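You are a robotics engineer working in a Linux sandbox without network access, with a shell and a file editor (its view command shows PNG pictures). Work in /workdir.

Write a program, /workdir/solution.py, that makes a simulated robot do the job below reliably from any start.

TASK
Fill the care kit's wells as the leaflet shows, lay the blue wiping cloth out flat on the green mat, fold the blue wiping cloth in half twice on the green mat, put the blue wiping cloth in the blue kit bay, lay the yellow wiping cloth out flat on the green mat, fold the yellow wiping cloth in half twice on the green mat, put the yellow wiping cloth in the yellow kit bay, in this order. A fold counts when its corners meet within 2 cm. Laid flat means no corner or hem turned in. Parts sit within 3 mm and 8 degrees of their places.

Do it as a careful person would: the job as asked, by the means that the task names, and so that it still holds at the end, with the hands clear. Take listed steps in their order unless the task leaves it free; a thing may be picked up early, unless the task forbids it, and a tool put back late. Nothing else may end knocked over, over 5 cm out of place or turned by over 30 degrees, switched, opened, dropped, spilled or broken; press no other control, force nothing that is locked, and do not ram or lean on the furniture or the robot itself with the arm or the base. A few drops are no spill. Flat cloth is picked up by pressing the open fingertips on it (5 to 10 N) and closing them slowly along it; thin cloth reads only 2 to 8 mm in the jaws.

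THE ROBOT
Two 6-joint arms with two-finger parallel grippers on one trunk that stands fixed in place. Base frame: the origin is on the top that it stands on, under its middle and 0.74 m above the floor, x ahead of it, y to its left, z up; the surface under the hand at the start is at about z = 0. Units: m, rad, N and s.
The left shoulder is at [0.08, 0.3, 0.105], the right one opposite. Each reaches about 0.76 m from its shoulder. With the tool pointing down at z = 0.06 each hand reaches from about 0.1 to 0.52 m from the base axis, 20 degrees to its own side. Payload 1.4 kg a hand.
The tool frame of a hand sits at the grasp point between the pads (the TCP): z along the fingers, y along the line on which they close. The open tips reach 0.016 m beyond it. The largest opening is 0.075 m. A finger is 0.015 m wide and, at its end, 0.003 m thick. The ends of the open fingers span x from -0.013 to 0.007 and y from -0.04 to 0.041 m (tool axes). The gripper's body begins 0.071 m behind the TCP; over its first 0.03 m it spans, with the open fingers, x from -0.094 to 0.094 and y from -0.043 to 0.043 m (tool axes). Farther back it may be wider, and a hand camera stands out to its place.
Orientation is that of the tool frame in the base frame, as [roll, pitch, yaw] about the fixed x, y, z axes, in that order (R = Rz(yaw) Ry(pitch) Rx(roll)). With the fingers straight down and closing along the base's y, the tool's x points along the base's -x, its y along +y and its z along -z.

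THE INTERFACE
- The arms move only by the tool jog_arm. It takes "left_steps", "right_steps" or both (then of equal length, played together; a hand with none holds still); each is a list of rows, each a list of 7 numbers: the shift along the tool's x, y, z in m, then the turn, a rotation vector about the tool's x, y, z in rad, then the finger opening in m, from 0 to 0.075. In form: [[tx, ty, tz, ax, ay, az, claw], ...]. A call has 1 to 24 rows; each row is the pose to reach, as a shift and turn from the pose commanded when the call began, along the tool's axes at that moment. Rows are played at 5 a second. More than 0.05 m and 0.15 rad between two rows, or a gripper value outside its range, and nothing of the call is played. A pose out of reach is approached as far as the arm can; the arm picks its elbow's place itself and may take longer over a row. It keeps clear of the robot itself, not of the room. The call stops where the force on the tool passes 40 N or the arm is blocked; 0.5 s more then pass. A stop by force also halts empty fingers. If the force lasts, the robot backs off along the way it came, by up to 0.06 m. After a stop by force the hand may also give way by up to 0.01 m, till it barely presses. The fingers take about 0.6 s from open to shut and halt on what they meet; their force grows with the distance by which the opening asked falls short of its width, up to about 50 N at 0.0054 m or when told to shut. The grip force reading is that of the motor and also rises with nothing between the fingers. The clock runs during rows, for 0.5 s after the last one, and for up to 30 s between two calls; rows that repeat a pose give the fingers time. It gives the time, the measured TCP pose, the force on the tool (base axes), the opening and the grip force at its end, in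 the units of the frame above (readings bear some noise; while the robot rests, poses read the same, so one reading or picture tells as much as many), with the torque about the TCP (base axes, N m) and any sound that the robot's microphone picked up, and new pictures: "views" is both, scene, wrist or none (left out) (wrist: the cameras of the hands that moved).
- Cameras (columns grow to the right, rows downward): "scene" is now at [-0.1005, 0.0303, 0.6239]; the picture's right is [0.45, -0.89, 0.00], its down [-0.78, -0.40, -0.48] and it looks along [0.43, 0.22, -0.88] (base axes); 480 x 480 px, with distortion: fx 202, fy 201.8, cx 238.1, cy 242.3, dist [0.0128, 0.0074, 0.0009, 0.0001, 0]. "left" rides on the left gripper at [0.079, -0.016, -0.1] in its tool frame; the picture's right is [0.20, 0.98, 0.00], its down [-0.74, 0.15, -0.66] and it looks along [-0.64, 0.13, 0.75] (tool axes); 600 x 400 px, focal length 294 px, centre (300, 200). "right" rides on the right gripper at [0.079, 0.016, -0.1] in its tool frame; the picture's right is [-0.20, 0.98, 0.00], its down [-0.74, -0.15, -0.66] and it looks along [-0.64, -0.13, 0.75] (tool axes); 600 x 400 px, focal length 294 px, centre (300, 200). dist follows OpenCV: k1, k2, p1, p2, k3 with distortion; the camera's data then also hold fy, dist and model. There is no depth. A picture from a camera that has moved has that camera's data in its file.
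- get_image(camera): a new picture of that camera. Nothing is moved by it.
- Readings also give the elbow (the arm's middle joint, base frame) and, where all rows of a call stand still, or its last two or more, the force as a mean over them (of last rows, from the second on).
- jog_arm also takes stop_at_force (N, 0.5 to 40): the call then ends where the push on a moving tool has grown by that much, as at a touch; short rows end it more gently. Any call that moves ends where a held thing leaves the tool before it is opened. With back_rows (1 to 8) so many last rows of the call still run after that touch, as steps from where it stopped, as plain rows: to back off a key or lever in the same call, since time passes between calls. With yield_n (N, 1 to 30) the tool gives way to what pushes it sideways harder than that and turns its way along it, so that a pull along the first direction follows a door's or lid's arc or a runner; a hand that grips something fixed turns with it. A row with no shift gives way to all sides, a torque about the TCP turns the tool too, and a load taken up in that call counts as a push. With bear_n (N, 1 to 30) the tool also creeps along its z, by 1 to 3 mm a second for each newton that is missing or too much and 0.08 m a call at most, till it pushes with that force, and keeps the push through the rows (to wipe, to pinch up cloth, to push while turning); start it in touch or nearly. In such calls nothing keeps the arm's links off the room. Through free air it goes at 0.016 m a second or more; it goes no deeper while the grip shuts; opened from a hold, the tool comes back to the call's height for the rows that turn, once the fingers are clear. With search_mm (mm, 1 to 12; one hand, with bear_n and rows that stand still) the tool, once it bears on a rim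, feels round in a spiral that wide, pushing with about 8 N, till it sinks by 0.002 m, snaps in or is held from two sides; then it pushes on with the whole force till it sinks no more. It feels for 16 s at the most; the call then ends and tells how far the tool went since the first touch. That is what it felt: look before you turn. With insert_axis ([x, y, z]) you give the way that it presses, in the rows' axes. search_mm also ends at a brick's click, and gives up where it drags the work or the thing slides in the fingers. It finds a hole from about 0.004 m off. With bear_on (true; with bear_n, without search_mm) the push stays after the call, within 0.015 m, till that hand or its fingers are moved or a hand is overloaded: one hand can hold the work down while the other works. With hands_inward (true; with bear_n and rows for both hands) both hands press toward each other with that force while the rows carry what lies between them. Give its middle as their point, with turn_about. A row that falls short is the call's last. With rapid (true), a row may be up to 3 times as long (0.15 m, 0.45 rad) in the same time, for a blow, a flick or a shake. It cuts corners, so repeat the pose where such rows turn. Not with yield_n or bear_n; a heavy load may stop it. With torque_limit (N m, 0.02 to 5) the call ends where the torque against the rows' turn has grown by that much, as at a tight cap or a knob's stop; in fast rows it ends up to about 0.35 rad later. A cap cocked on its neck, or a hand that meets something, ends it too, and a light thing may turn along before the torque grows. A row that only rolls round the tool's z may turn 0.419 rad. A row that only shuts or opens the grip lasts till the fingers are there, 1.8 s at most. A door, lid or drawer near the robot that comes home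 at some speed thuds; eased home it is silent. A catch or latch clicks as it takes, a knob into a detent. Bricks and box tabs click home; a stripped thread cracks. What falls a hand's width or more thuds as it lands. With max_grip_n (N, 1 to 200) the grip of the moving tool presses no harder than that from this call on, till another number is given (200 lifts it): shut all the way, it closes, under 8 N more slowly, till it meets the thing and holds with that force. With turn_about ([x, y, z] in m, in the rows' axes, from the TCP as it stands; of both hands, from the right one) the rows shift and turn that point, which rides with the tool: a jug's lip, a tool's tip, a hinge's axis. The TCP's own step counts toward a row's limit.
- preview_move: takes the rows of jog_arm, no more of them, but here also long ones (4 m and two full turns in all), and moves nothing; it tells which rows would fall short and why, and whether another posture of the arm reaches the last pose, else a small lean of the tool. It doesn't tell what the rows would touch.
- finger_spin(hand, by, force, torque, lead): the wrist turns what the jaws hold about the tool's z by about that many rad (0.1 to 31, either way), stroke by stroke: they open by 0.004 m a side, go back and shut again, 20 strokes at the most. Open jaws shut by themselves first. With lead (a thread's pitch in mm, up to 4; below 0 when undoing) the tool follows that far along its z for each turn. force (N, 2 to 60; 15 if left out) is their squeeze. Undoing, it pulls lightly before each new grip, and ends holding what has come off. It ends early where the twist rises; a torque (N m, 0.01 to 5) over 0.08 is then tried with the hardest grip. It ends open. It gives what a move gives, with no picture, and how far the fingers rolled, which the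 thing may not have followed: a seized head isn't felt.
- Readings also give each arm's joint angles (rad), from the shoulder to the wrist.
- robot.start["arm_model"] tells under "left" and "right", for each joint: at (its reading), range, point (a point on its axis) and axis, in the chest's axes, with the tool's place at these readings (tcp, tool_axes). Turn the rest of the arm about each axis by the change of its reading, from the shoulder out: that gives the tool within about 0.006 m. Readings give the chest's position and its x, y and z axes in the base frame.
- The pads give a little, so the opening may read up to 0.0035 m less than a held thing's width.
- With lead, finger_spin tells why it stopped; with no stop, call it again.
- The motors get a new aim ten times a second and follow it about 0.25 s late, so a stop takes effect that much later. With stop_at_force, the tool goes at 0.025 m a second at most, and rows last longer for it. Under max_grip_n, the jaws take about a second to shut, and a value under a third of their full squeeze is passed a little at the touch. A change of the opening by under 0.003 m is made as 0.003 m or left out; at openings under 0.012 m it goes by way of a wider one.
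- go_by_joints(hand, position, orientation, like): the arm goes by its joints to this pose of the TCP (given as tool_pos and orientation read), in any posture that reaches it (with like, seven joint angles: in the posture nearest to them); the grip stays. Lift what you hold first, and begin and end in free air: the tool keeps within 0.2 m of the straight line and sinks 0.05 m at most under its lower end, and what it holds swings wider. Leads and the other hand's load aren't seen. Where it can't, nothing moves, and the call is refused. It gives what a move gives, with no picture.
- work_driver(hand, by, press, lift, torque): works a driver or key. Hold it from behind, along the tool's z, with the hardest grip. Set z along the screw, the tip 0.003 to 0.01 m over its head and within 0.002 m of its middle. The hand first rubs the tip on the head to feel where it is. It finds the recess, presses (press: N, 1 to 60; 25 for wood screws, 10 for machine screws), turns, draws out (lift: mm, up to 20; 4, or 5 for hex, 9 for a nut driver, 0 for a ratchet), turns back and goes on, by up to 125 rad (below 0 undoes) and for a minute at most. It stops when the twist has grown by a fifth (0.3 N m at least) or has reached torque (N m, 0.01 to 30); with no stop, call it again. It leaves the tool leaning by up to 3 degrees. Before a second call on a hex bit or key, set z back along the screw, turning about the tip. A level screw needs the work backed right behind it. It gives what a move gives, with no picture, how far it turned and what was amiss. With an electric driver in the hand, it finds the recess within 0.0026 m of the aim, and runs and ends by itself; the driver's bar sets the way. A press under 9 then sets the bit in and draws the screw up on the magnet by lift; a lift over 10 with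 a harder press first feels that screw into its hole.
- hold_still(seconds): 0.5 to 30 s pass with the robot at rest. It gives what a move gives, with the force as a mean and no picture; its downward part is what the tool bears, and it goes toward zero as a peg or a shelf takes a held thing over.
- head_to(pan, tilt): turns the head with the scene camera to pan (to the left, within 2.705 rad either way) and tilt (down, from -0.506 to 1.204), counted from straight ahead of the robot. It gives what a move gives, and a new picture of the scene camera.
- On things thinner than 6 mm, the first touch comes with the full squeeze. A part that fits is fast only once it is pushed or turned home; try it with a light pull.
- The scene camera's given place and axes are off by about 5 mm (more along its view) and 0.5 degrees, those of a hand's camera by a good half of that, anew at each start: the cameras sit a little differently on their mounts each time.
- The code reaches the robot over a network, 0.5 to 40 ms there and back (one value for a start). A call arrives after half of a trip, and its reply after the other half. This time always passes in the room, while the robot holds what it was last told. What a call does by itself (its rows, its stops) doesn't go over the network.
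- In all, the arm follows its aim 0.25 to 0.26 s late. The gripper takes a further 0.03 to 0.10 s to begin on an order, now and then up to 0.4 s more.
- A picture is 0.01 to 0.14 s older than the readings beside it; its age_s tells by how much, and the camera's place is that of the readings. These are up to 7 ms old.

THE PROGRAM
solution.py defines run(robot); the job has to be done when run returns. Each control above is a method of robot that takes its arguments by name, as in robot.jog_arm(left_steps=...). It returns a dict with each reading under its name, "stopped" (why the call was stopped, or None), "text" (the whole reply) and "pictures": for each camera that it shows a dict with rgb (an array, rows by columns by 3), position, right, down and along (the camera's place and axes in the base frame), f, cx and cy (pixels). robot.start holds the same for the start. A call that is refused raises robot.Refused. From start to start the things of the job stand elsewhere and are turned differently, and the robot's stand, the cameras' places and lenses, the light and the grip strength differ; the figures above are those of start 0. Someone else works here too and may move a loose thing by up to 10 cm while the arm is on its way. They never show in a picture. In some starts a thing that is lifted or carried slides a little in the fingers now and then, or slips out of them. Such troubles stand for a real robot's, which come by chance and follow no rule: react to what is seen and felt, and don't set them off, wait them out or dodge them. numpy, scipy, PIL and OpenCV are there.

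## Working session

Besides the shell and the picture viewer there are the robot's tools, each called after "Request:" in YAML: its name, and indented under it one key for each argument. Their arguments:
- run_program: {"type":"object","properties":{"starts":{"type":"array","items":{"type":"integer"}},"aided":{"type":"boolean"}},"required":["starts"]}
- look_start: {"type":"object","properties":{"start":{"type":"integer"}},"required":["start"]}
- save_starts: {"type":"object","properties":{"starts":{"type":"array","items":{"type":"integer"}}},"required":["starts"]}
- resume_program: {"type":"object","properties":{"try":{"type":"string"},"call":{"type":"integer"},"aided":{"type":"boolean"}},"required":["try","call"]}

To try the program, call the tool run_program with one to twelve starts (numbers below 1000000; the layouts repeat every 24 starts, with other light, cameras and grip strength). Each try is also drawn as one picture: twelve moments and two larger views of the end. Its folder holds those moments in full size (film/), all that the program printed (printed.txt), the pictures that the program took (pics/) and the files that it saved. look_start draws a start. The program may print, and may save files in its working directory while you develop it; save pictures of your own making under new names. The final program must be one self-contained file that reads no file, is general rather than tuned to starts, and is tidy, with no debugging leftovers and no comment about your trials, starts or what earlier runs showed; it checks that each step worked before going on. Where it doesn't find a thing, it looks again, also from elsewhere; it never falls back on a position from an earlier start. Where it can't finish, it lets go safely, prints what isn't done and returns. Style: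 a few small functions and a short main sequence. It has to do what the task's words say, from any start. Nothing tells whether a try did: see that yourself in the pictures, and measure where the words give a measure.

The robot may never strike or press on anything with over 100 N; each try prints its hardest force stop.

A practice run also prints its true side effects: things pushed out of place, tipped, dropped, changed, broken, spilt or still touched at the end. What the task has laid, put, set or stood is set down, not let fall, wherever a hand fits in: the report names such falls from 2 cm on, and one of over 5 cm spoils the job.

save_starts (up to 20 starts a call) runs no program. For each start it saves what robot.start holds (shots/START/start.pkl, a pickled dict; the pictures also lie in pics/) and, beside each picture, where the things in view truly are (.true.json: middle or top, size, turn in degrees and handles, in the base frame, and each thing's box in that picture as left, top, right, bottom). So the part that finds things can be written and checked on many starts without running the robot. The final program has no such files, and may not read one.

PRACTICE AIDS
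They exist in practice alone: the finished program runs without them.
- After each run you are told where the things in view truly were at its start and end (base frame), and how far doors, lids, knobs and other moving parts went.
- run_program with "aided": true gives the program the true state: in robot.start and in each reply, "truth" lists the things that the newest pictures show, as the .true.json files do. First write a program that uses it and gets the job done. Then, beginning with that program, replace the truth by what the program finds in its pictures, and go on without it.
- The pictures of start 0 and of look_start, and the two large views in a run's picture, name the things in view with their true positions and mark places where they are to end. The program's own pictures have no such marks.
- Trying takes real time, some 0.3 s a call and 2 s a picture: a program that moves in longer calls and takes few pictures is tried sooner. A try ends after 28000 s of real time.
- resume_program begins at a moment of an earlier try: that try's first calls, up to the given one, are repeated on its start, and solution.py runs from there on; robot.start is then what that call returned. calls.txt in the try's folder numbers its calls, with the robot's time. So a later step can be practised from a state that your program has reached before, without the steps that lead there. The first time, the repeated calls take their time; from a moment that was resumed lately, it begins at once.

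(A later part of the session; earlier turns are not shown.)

```bash
cd /workdir && ls -la . src dev && wc -l src/* dev/*
```

```text
.:
total 88
drwxr-xr-x  9 agent agent  4096 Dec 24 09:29 .
drwxr-xr-x 22 root  root   4096 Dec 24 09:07 ..
drwxr-xr-x  2 agent agent  4096 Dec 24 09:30 dev
drwxr-xr-x  2 agent agent  4096 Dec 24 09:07 pics
drwxr-xr-x  8 agent agent  4096 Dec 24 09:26 runs
drwxr-xr-x 26 agent agent  4096 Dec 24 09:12 shots
-rw-r--r--  1 agent agent 48096 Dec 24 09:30 solution.py
drwxr-xr-x  2 agent agent  4096 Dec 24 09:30 src
drwxr-xr-x  3 agent agent  4096 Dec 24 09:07 start0
drwxr-xr-x  2 agent agent  4096 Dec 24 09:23 tmp

dev:
total 72
drwxr-xr-x 2 agent agent 4096 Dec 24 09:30 .
drwxr-xr-x 9 agent agent 4096 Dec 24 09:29 ..
-rwxr-xr-x 1 agent agent  258 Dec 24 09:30 build.sh
-rw-r--r-- 1 agent agent 5392 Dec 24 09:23 cal0.py
-rw-r--r-- 1 agent agent 1862 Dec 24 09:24 cal1.py
-rw-r--r-- 1 agent agent 2795 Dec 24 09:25 cal2.py
-rw-r--r-- 1 agent agent 1004 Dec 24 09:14 e1.py
-rw-r--r-- 1 agent agent 1422 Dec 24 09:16 e2.py
-rw-r--r-- 1 agent agent 2077 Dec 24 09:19 e3.py
-rw-r--r-- 1 agent agent  822 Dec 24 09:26 e4.py
-rw-r--r-- 1 agent agent 4445 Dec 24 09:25 kin0.py
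-rw-r--r-- 1 agent agent 3606 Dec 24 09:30 log.py
-rw-r--r-- 1 agent agent 1377 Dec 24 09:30 log_parts.py
-rwxr-xr-x 1 agent agent  581 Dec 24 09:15 mont.py
-rw-r--r-- 1 agent agent   83 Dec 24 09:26 quiet.py
-rw-r--r-- 1 agent agent  678 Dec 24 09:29 viz.py

src:
total 56
drwxr-xr-x 2 agent agent  4096 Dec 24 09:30 .
drwxr-xr-x 9 agent agent  4096 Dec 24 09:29 ..
-rw-r--r-- 1 agent agent 27087 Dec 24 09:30 core.py
-rw-r--r-- 1 agent agent   254 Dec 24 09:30 main.py
-rw-r--r-- 1 agent agent 15772 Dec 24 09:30 parts.py
  518 src/core.py
    8 src/main.py
  302 src/parts.py
    3 dev/build.sh
   78 dev/cal0.py
   28 dev/cal1.py
   37 dev/cal2.py
   15 dev/e1.py
   19 dev/e2.py
   39 dev/e3.py
   11 dev/e4.py
   80 dev/kin0.py
   59 dev/log.py
   13 dev/log_parts.py
   11 dev/mont.py
    2 dev/quiet.py
    8 dev/viz.py
 1231 total
```

```bash
cd /workdir && cat src/core.py
```

```text
"""Fills the care kit's wells, then spreads, folds and stows the two wiping cloths."""
import itertools
from collections import namedtuple

import cv2
import numpy as np
from scipy import ndimage
from scipy.spatial.transform import Rotation

UP = np.array([0.0, 0.0, 1.0])
OPEN = 0.075
TIP = np.array([-0.003, 0.0, 0.016])
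MAT_HALF, MAT_TOP = 0.185, 0.002

# The tray's frame lies midway between its bays: x towards the blue bay, y towards the wells.
TRAY_BOX, TRAY_TOP, TRAY_FLOOR = (-0.196, 0.196, -0.0985, 0.1825), 0.024, 0.0045
BAY_HALF, PAD_HALF, WELL_ROW, WELL_PLAY = 0.095, 0.091, 0.142, 0.0008
HIDDEN, SHADE, BLACK, WHITE, RED, ORANGE, YELLOW, GREEN, DEEP_GREEN, BLUE, PURPLE = range(11)
BAY_X = {BLUE: 0.097, YELLOW: -0.097}

# The parts in the leaflet's order. A band is (foot, top, half length, half width, colour).
Part = namedtuple("Part", "name well_x round grip_z bands")
PARTS = (
    Part("cleaner bottle", -0.1627, True, 0.058, ((0, .033, .021, .021, BLUE), (.033, .074, .021, .021, WHITE),
                                                  (.074, .082, .021, .021, BLUE), (.094, .110, .011, .011, WHITE))),
    Part("defoamer bottle", -0.1038, True, 0.040, ((0, .023, .016, .016, ORANGE), (.023, .054, .016, .016, WHITE),
                                                   (.054, .061, .016, .016, ORANGE), (.070, .085, .010, .010, BLACK))),
    Part("test strip tube", -0.0528, True, 0.050, ((0, .029, .013, .013, YELLOW), (.029, .056, .013, .013, WHITE),
                                                   (.056, .062, .013, .013, YELLOW), (.062, .074, .014, .014, WHITE))),
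    Part("grease pot", 0.0063, True, 0.022, ((0, .033, .023, .023, WHITE), (.033, .044, .024, .024, RED))),
    Part("drain stopper", 0.0712, True, 0.022, ((0, .027, .018, .018, BLACK), (.027, .040, .0203, .0203, BLACK))),
    Part("fuse case", 0.1242, False, 0.024, ((0, .036, .022, .011, PURPLE), (.036, .046, .023, .012, PURPLE))),
    Part("hand brush", 0.1722, False, 0.019, ((0, .028, .028, .015, DEEP_GREEN), (.028, .044, .025, .012, WHITE))),
)


class Trouble(Exception):
    """A step did not come out as it should."""


# ---------------------------------------------------------------- geometry

def frame(shift=(0, 0, 0), turn=(0, 0, 0)):
    """Homogeneous transforms from shifts and rotation vectors; both may be stacks."""
    shift, turn = np.broadcast_arrays(np.asarray(shift, float), np.asarray(turn, float))
    out = np.zeros(shift.shape[:-1] + (4, 4))
    out[..., :3, :3] = Rotation.from_rotvec(turn.reshape(-1, 3).copy()).as_matrix().reshape(turn.shape + (3,))
    out[..., :3, 3], out[..., 3, 3] = shift, 1
    return out


def level(x, y, yaw=0.0, z=0.0):
    return frame((x, y, z), (0, 0, yaw))


def apply(pose, points):
    return np.asarray(points) @ np.swapaxes(pose[..., :3, :3], -1, -2) + (
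        pose[..., :3, 3] if np.ndim(points) == 1 else pose[..., None, :3, 3])


def turn_of(pose):
    return Rotation.from_matrix(pose[..., :3, :3]).as_rotvec()


def raised(pose, by):
    return frame(UP * by) @ pose


def heading(vector):
    return np.arctan2(vector[..., 1], vector[..., 0])


def ahead(yaw):
    return np.stack([np.cos(yaw), np.sin(yaw), np.zeros_like(yaw)], -1)


def wrap(angle, period=2 * np.pi):
    return (angle + period / 2) % period - period / 2


def norm(vector):
    return np.linalg.norm(vector, axis=-1)


def unit(vector):
    return vector / (norm(vector)[..., None] + 1e-12)


def hand_pose(tip, yaw, tilt):
    """The tool with its fingertips at `tip`, its camera facing `yaw` and its fingers leaning that way by `tilt`."""
    yaw, tilt = np.asarray(yaw, float)[..., None], np.asarray(tilt, float)[..., None]
    return frame(tip, yaw * UP) @ frame(turn=(np.pi - tilt) * [0, 1, 0]) @ frame(-TIP)


def between(first, last, count):
    """`count` poses on the straight way from `first` (left out) to `last`."""
    share = np.arange(1, count + 1)[:, None] / count
    step = np.linalg.inv(first) @ last
    return first @ frame(share * step[:3, 3], share * turn_of(step))


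# ---------------------------------------------------------------- arms

class Arm:
    """One arm's kinematics, as read and as corrected by the errors that the pictures reveal."""
    JOINTS = [0, 1, 3, 4, 5, 6]
    # Joint zeros, sag, backlash, the base's place and the camera's mount.
    ERROR_SPREAD = np.r_[.008, .012, .015, .03, .03, .03, [.015] * 3, [.05] * 3, [.002] * 6,
                         [.003] * 3, .006, .015, .004, [.003] * 3, [.005] * 3]

    def __init__(self, side, start, errors):
        self.side, self.errors = side, errors
        model, chest = start["arm_model"][side], np.array(start["chest position"])
        self.at, self.limits, self.axes = (np.array(model[key])[self.JOINTS] for key in ("at", "range", "axis"))
        self.points = np.array(model["point"])[self.JOINTS] + chest
        self.tool = frame(model["tcp"] + chest, Rotation.from_matrix(np.transpose(model["tool_axes"])).as_rotvec())
        self.base = self.points[0] * [1, 1, 0]
        self.straighten()
        self.read(start)
        self.mount = np.linalg.inv(self.chain(self.q)[-1] @ self.tool) @ camera_pose(start["pictures"][side])
        self.command, self.goal, self.grip = self.q, self.q, OPEN

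    def straighten(self):
        """Restates the model with the arm pointing ahead and the wrist in its plane, as `inverse` needs it."""
        straight = np.r_[0, self.at[1:4], self.limits[4].mean(), 0]
        links = self.chain(straight)
        self.points = np.array([apply(link, point) for link, point in zip(links, self.points)])
        self.axes = np.array([link[:3, :3] @ axis for link, axis in zip(links, self.axes)])
        self.at, self.tool = straight, links[-1] @ self.tool
        self.wrist = self.points[5] + self.axes[5] * ((self.points[4] - self.points[5]) @ self.axes[5])

    def read(self, reply):
        self.q = np.array(reply[self.side + "_joint angles"])[self.JOINTS]
        self.width = reply[self.side + "_gripper_width"]

    def chain(self, q):
        turns = frame(self.points, (q - self.at)[..., None] * self.axes) @ frame(-self.points)
        return list(itertools.accumulate(np.moveaxis(turns, -3, 0), np.matmul))

    def inverse(self, pose):
        """Joint angles for poses as read; NaN where the arm is too short."""
        wrist = apply(pose @ np.linalg.inv(self.tool), self.wrist) - self.base
        swing = heading(wrist)
        rest = (np.linalg.inv(frame(turn=swing[..., None] * UP) @ self.tool) @ pose)[..., :3, :3]
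        pitch = np.arctan2(rest[..., 0, 2], rest[..., 2, 2])
        yaw, roll = np.arcsin(-rest[..., 1, 2].clip(-1, 1)), np.arctan2(rest[..., 1, 0], rest[..., 1, 1])
        knots = (np.vstack([self.points[1:4], self.wrist]) - self.base) @ [1, 0, 1j]
        upper, fore, hand = np.diff(knots)
        span = norm(wrist[..., :2]) + 1j * wrist[..., 2] - hand * np.exp(-1j * pitch) - knots[0]
        with np.errstate(invalid="ignore"):
            bend = np.arccos((abs(upper) ** 2 + abs(span) ** 2 - abs(fore) ** 2) / (2 * abs(upper) * abs(span)))
            elbow = abs(upper) * np.exp(1j * (np.angle(span) + bend))
            first, second = np.angle(upper / elbow), np.angle(fore / (span - elbow))
        signs = np.sign([self.axes[0, 2], 1, 1, 1, self.axes[4] @ self.tool[:3, 0], self.axes[5] @ self.tool[:3, 2]])
        return self.at + signs * np.stack([swing, first, second - first, pitch - second, yaw, roll], -1)

    def true_pose(self, q, errors=None, lag=0.0):
        zero, sag, backlash, base, _ = np.split(self.errors if errors is None else errors, 5, -1)
        links = self.chain(q)
        weight = apply(links[-1], self.wrist + 0.06 * self.tool[:3, 2])
        lever = np.stack([np.cross(weight - apply(link, point), link[..., :3, :3] @ axis)[..., 2]
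                          for link, point, axis in zip(links, self.points, self.axes)], -1)
        bent = self.chain(q + zero + sag * lever + backlash * np.tanh(lag / 0.002))[-1] @ self.tool
        return frame(self.base + base[..., :3], base[..., 3:]) @ frame(-self.base) @ bent

    def camera(self, errors):
        mount = frame(errors[..., 24:27], errors[..., 27:30])
        return self.true_pose(self.q, errors, self.command - self.q) @ self.mount @ mount

    @property
    def pose(self):
        """Where the tool truly is."""
        return self.true_pose(self.q, lag=self.command - self.q)

    @property
    def aim(self):
        """Where the tool was last sent."""
        return self.true_pose(self.goal)

    def solve(self, pose):
        """Joint angles that truly bring the tool to these poses."""
        q = self.inverse(pose)
        for _ in range(3):
            near = np.where(np.isnan(q), self.at, q)
            q = self.inverse(self.chain(near)[-1] @ self.tool @ np.linalg.inv(self.true_pose(near)) @ pose)
        return q

    def room(self, pose):
        """How far (rad) the joints stay from their ends at these poses; below zero where they are out of reach."""
        q = self.solve(pose)
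        return np.nan_to_num(np.minimum(q - self.limits[:, 0] - [0, 0, .2, 0, .2, 0],
                                        self.limits[:, 1] - q - [0, 0, .2, 0, .2, 0]).min(-1), nan=-9.0)

    def leaned(self, pose, room=0.04):
        """The pose, with the fingers leaning outward about their tips as far as the joints need."""
        tip = apply(pose, TIP)
        leans = np.radians(np.arange(0, 100, 1.0))[:, None] * unit(np.cross(tip - self.base, UP))
        options = frame(tip, leans) @ frame(-tip) @ pose
        fits = self.room(options) > room
        if not fits.any():
            raise Trouble(f"the {self.side} hand does not reach {tip.round(2)}")
        return options[fits.argmax()]

    def rows(self, path, grips):
        steps = np.linalg.inv(self.chain(self.command)[-1] @ self.tool) @ self.chain(path)[-1] @ self.tool
        return np.c_[steps[:, :3, 3], turn_of(steps), np.clip(grips, 0, OPEN)].tolist()


# ---------------------------------------------------------------- pictures

def camera_pose(picture):
    axes = np.transpose([picture["right"], picture["down"], picture["along"]])
    return frame(picture["position"], Rotation.from_matrix(axes).as_rotvec())


def colour_labels(rgb):
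    hue, saturation, value = cv2.split(cv2.cvtColor(rgb / np.float32(255), cv2.COLOR_RGB2HSV))
    by_hue = np.array([RED, ORANGE, YELLOW, GREEN, BLUE, PURPLE, RED], np.uint8)
    labels = by_hue[np.digitize(hue, [9, 33, 75, 180, 238, 310])]
    plain = (saturation < np.where(labels == BLUE, 0.42, 0.3)) | (saturation * value < np.where(labels == BLUE, .13, .08))
    labels[plain] = np.where(value[plain] < 0.43, BLACK, WHITE)
    if (labels == GREEN).sum() > 2000:
        labels[(labels == GREEN) & (saturation > np.percentile(saturation[labels == GREEN], 30) + 0.15)] = DEEP_GREEN
    return labels


def finger_corners(width, side):
    """The corners of one finger in the tool's frame."""
    ends = (((-0.008, 0.002), 0.003, 0.016), ((-0.075, 0.010), 0.026, -0.062), ((-0.09, 0.008), 0.022, -0.085))
    return np.array([(x, side * (width / 2 + y), z) for xs, thick, z in ends for x in xs for y in (0, thick)])


class View:
    """A picture with its colours labelled and its camera's true pose."""

    def __init__(self, picture, arm=None):
        self.focal = np.array([picture["f"], picture.get("fy", picture["f"])])
        self.centre = np.array([picture["cx"], picture["cy"]]) - 0.5
        self.pose, rgb = camera_pose(picture), np.ascontiguousarray(picture["rgb"])
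        if "dist" in picture:
            matrix = np.vstack([np.c_[np.diag(self.focal), self.centre], [0, 0, 1]])
            rgb = cv2.undistort(rgb, matrix, np.array(picture["dist"], float))
        self.rgb = cv2.GaussianBlur(rgb.astype(np.float32), (0, 0), 0.7)
        self.labels = colour_labels(self.rgb)
        if arm:
            self.hide_hand(self.pose @ np.linalg.inv(arm.mount @ frame(arm.errors[24:27], arm.errors[27:])), arm.width)

    def hide_hand(self, tool, width):
        near = np.zeros(self.labels.shape, np.uint8)
        near[int(0.8 * len(near)):] = 1
        for side in (-1, 1):
            outline = self.project(apply(tool, finger_corners(width, side)))
            cv2.fillConvexPoly(near, cv2.convexHull(outline.astype(np.int32)), 1)
        dark = (self.labels == BLACK) & (cv2.dilate(near, np.ones((21, 21))) > 0)
        self.labels[dark | (cv2.erode(near, np.ones((13, 13))) > 0)] = HIDDEN

    @property
    def eye(self):
        return self.pose[:3, 3]

    def project(self, points, pose=None):
        local = apply(np.linalg.inv(self.pose if pose is None else pose), points)
        return (local[..., :2] / np.maximum(local[..., 2:], 1e-4) * self.focal + self.centre).clip(-9999, 9999)

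    def ground(self, pixels, height):
        """Where the rays through these pixels meet the level `height`."""
        flat = (np.asarray(pixels, float) - self.centre) / self.focal
        rays = np.concatenate([flat, np.ones_like(flat[..., :1])], -1) @ self.pose[:3, :3].T
        return self.eye + rays * (height - self.eye[2]) / np.minimum(rays[..., 2:], -1e-3)

    def label_at(self, pixels):
        column, row = np.moveaxis(np.rint(pixels).astype(int), -1, 0)
        rows, columns = self.labels.shape
        inside = (column >= 0) & (column < columns) & (row >= 0) & (row < rows)
        return np.where(inside, self.labels[row.clip(0, rows - 1), column.clip(0, columns - 1)], HIDDEN)

    def edges(self, points, tangents, outward, colours, reach):
        """Seeks each model point's edge within `reach` pixels. SHADE stands for an edge that is darker inside.

        Gives which edges were found, their pixels and their normals."""
        pixels = self.project(points)
        normals = unit((self.project(points + 1e-4 * tangents) - pixels) @ [[0, 1], [-1, 0]])
        normals *= np.sign(((self.project(points + 1e-4 * outward) - pixels) * normals).sum(1))[:, None]
        offsets = np.arange(-np.ceil(reach) - 3, np.ceil(reach) + 3.1, 0.5)
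        track = (pixels[:, None] + normals[:, None] * offsets[:, None]).astype(np.float32)
        rgb, labels = cv2.remap(self.rgb, track, None, cv2.INTER_LINEAR), self.label_at(track)
        change, inner, outer, own = rgb[:, 7:-5] - rgb[:, 5:-7], labels[:, :-12], labels[:, 12:], colours[:, None]
        strength = np.where(own == SHADE, change.mean(2), np.abs(change) @ [0.3, 0.5, 0.2])
        fits = np.where(own == SHADE, np.maximum(inner, outer) <= WHITE, (inner == own) & (outer != own))
        fits &= (np.minimum(inner, outer) != HIDDEN) & (strength >= ndimage.maximum_filter1d(strength, 3).clip(4))
        best = np.where(fits, strength, 0)[:, 1:-1].argmax(1) + 1
        every = np.arange(len(points))
        before, peak, after = (strength[every, best + k] for k in (-1, 0, 1))
        offset = offsets[best + 6] + 0.25 * (before - after) / np.minimum(before - 2 * peak + after, -1e-6)
        found = fits[every, best]
        return found, (pixels + normals * offset[:, None])[found], normals[found]


def robust_step(slopes, misses, stiffness, drift, reach):
    """A change of parameters that removes the pixel misses, held back by a prior and deaf to outliers."""
    step = np.zeros(len(drift))
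    for scale in reach * np.array([1, 0.5, 0.25, 0.15, 0.15]):
        weights = 1 / (1 + ((misses + slopes @ step) / scale) ** 2) ** 2 / max(1, reach / 4) ** 2
        certainty = stiffness + slopes.T @ (slopes * weights[:, None])
        step = -np.linalg.solve(certainty, slopes.T @ (weights * misses) + stiffness @ drift)
    return step, certainty


def box_outline(left, right, near, far, count):
    """Points on a rectangle's sides, clear of its corners, and their outward directions."""
    outward = np.repeat(ahead(np.arange(4) * np.pi / 2).round(), count, 0)
    square = outward + np.cross(UP, outward) * np.tile(np.linspace(-0.85, 0.85, count), 4)[:, None]
    return square * [(right - left) / 2, (far - near) / 2, 0] + [(left + right) / 2, (near + far) / 2, 0], outward


def mat_edges(eye):
    points, outward = box_outline(-MAT_HALF, MAT_HALF, -MAT_HALF, MAT_HALF, 40)
    points[:, 2] = np.where(((eye - points) * outward).sum(1) < 0, MAT_TOP, 0)
    return points, outward, np.full(len(points), GREEN)


def tray_edges(eye):
    points, outward = box_outline(*TRAY_BOX, 30)
    points[:, 2] = np.where(((eye - points) * outward).sum(1) < 0, TRAY_TOP, 0)
    edges = [(points, outward, SHADE)]
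    for colour, x in BAY_X.items():
        points, outward = box_outline(x - PAD_HALF, x + PAD_HALF, -PAD_HALF, PAD_HALF, 16)
        seen = ((eye - points) * outward).sum(1) < 0.1 * eye[2]
        edges.append((points[seen] + UP * TRAY_FLOOR, outward[seen], colour))
    for part in PARTS:
        along, across = np.add(part.bands[0][2:4], WELL_PLAY)
        ring = ahead(np.arange(20) * np.pi / 10)
        points, outward = (ring * along, ring) if part.round else box_outline(-across, across, -along, along, 5)
        edges.append((points + [part.well_x, WELL_ROW, TRAY_TOP], outward, SHADE))
    points, outward, colours = zip(*edges)
    return np.vstack(points), np.vstack(outward), np.repeat(colours, [len(group) for group in points])


# ---------------------------------------------------------------- the robot at its table

class Rig:
    """Moves the arms and takes pictures. Each picture of the mat or the tray refines one joint estimate of
    their places and of the arms' and cameras' errors."""
    LEFT, RIGHT, SCENE, MAT, TRAY, SHOT = (slice(a, b) for a, b in itertools.pairwise((0, 30, 60, 66, 69, 72, 78)))
    SPREAD = np.r_[Arm.ERROR_SPREAD, Arm.ERROR_SPREAD, .006, .006, .012, [.01] * 3, [.02, .02, .06] * 2,
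                   [.0007] * 3, [.003] * 3]

    def __init__(self, robot):
        self.robot = robot
        self.state, self.doubt = np.zeros(len(self.SPREAD)), np.diag(self.SPREAD ** 2)
        self.left = Arm("left", robot.start, self.state[self.LEFT])
        self.right = Arm("right", robot.start, self.state[self.RIGHT])
        self.arms = (self.left, self.right)

    @property
    def mat(self):
        return level(*self.state[self.MAT])

    @property
    def tray(self):
        return level(*self.state[self.TRAY])

    def snap(self, arm=None):
        name = arm.side if arm else "scene"
        return View(self.robot.get_image(camera=name)["pictures"][name], arm)

    def look(self, arm=None):
        return self.register(self.snap(arm), arm)

    def register(self, view, arm):
        """Fits the edges of the mat and the tray to the view, and gives it back with its true pose."""
        given = view.pose

        def camera(state):
            scene, shot = state[..., self.SCENE], state[..., self.SHOT]
            pose = (arm.camera(state[..., self.LEFT if arm is self.left else self.RIGHT]) if arm
                    else given @ frame(scene[..., :3], scene[..., 3:]))
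            return pose @ frame(shot[..., :3], shot[..., 3:])

        self.state[self.SHOT] = self.doubt[self.SHOT] = self.doubt[:, self.SHOT] = 0
        self.doubt[self.SHOT, self.SHOT] = np.diag(self.SPREAD[self.SHOT] ** 2)
        prior, stiffness = self.state.copy(), np.linalg.inv(self.doubt)
        for reach in (32, 16, 8, 4, 3, 2.5):
            states = self.state + 1e-6 * np.eye(len(prior) + 1, len(prior), -1)
            cameras = camera(states)
            view.pose = cameras[0]
            misses = np.hstack([self.edge_misses(view, cameras, states[:, part], model, reach)
                                for part, model in ((self.MAT, mat_edges), (self.TRAY, tray_edges))])
            slopes = (misses[1:] - misses[0]).T / 1e-6
            expected = np.sqrt(((slopes @ self.doubt) * slopes).sum(1))
            likely = np.abs(misses[0] - slopes @ (self.state - prior)) < 3.5 * expected + 1
            step, certainty = robust_step(slopes[likely], misses[0, likely], stiffness, self.state - prior, reach)
            self.state += step
        self.doubt, view.pose = np.linalg.inv(certainty), camera(self.state)
        return view

    @staticmethod
    def edge_misses(view, cameras, places, model, reach):
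        places = frame(places * [1, 1, 0], places * UP)
        local, outward, colours = model(apply(np.linalg.inv(places[0]), view.eye))
        if reach > 8:
            local, outward, colours = (values[colours != SHADE] for values in (local, outward, colours))
        outward = outward @ places[0, :3, :3].T
        found, pixels, normals = view.edges(apply(places[0], local), np.cross(UP, outward), outward, colours, reach)
        return ((view.project(apply(places, local[found]), cameras) - pixels) * normals).sum(-1)

    def jog(self, **arguments):
        reply = self.robot.jog_arm(**arguments)
        for arm in self.arms:
            arm.read(reply)
        return reply

    def play(self, paths, grips=None, trimmed=False, **options):
        """Plays joint paths, one for each arm that moves. `trimmed` keeps the correction that `settle` found."""
        count = len(next(iter(paths.values())))
        grips = {arm: np.broadcast_to((grips or {}).get(arm, arm.grip), count) for arm in paths}
        trims = {arm: (arm.command - arm.goal) * trimmed for arm in paths}
        if any(np.isnan(path).any() for path in paths.values()):
            raise Trouble("a move leads out of reach")
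        paths = {arm: np.clip(path, *(arm.limits + [0.005, -0.005]).T) for arm, path in paths.items()}
        for chunk in np.array_split(np.arange(count), -(-count // 24)):
            rows = {arm.side + "_steps": arm.rows(path[chunk] + trims[arm], grips[arm][chunk])
                    for arm, path in paths.items()}
            stopped = self.jog(**rows, **options)["stopped"]
            for arm, path in paths.items():
                arm.goal, arm.grip = arm.q if stopped else path[chunk[-1]], grips[arm][chunk[-1]]
                arm.command = arm.q if stopped else arm.goal + trims[arm]
            if stopped:
                raise Trouble(stopped)

    def move(self, ways, speed=0.15, grips=None, rest=0, **options):
        """Takes each arm in straight lines through its list of poses, the arms keeping time with each other."""
        ways = {arm: np.array([arm.aim, *poses]) for arm, poses in ways.items()}
        steps = np.array([np.linalg.inv(way[:-1]) @ way[1:] for way in ways.values()])
        turns = norm(turn_of(steps.reshape(-1, 4, 4))).reshape(len(ways), -1)
        counts = np.ceil(np.maximum(norm(steps[..., :3, 3]) * 5 / speed, turns / 0.12).max(0) + 1e-6).astype(int)
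        paths = {arm: arm.solve(np.concatenate([*map(between, way, way[1:], counts), *[way[-1:]] * rest]))
                 for arm, way in ways.items()}
        self.play(paths, grips, **options)

    def swing(self, poses, grips=None):
        """Takes each arm to its pose by turning the joints evenly; for free air."""
        goals = {arm: arm.solve(pose) for arm, pose in poses.items()}
        if any(np.isnan(goal).any() for goal in goals.values()):
            raise Trouble("a pose is out of reach")
        count = 1
        for arm, goal in goals.items():
            way = arm.chain(np.linspace(arm.command, goal, 21))[-1] @ arm.tool
            steps = np.linalg.inv(way[:-1]) @ way[1:]
            count = max(count, 20 * norm(steps[:, :3, 3]).max() / 0.047, 20 * norm(turn_of(steps)).max() / 0.14)
        shares = np.r_[np.linspace(0, 1, int(count) + 2)[1:], 1][:, None]
        self.play({arm: arm.command + shares * (goal - arm.command) for arm, goal in goals.items()}, grips)

    def set_grip(self, arm, widths, **options):
        self.play({arm: np.tile(arm.goal, (len(widths), 1))}, {arm: widths}, trimmed=True, **options)

    def settle(self, arm, pose, within=0.0006):
        """Works the joints' friction and the load's sag off, until the fingertips are at the pose."""
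        goal = arm.solve(pose)
        for _ in range(6):
            if norm(apply(arm.pose, TIP * 2) - apply(pose, TIP * 2)) < within:
                break
            self.play({arm: (arm.command + np.clip(goal - arm.q, -0.03, 0.03))[None]})
        arm.goal = goal

    def viewpoint(self, arm, eye, target):
        """A pose that shows `target` in the free part of the hand's picture, from `eye` or a little lower."""
        for drop in np.arange(0, 0.15, 0.02):
            place = np.asarray(eye) - UP * drop
            sight = unit(np.asarray(target) - place)
            facing = Rotation.align_vectors([sight], [[0, -0.22, 1]])[0].as_rotvec()
            rolls = np.linspace(0, 2 * np.pi, 72, endpoint=False)[:, None] * sight
            poses = frame(place, rolls) @ frame(turn=facing) @ np.linalg.inv(arm.mount)
            poses = poses[arm.room(poses) > 0.04]
            if len(poses):
                return poses[np.abs(arm.solve(poses) - arm.goal).max(1).argmin()]
        raise Trouble(f"the {arm.side} camera cannot look at {np.round(target, 2)}")

    def look_from(self, arm, eye, target):
        self.swing({arm: self.viewpoint(arm, eye, target)})
        return self.look(arm)


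def patches(view, colour, height):
    """The patches of one colour on the table, seen at that height, as (area, points), the largest first."""
    step = 0.004
    grid = np.stack(np.meshgrid(np.arange(0, 0.65, step), np.arange(-0.5, 0.95, step), [height]), -1)[:, :, 0]
    marks, count = ndimage.label(ndimage.binary_opening(view.label_at(view.project(grid)) == colour))
    found = [grid[marks == mark] for mark in range(1, count + 1)]
    return sorted(((len(points) * step ** 2, points) for points in found), key=lambda patch: -patch[0])


def find_square(view, colour, side, fill):
    """The middle and the turn of a square patch of that colour and size, or None."""
    for area, points in patches(view, colour, MAT_TOP):
        middle, sides, angle = cv2.minAreaRect(points[:, :2].astype(np.float32))
        if np.abs(np.divide(sides, side) - 1).max() < 0.17 and area > fill * np.prod(sides):
            return np.r_[middle, wrap(np.radians(angle), np.pi / 2)]
    return None


def find_mat_and_tray(rig):
    """Finds both in the scene camera's picture, with the left arm turned out of its way."""
    rig.robot.head_to(pan=0.35, tilt=1.0)
    rig.move({arm: [arm.leaned(raised(arm.aim, 0.1))] for arm in rig.arms})
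    squares = {}
    for swing in (-0.8, -1.1, 0.0, 0.9):
        rig.swing({rig.left: hand_pose(rig.left.base + 0.3 * ahead(swing) + 0.22 * UP, swing, 0.5)})
        view = rig.snap()
        for colour, side, fill in ((GREEN, 2 * MAT_HALF, 0.6), (BLUE, 2 * PAD_HALF, 0.7), (YELLOW, 2 * PAD_HALF, 0.7)):
            square = find_square(view, colour, side, fill)
            if square is not None:
                squares[colour] = square
        if len(squares) == 3 and abs(norm((squares[BLUE] - squares[YELLOW])[:2]) - 2 * BAY_X[BLUE]) < 0.03:
            rig.state[rig.MAT] = squares[GREEN]
            rig.state[rig.TRAY] = *(squares[BLUE] + squares[YELLOW])[:2] / 2, heading(squares[BLUE] - squares[YELLOW])
            return rig.register(view, None)
    raise Trouble("the mat and the tray were not found")
```

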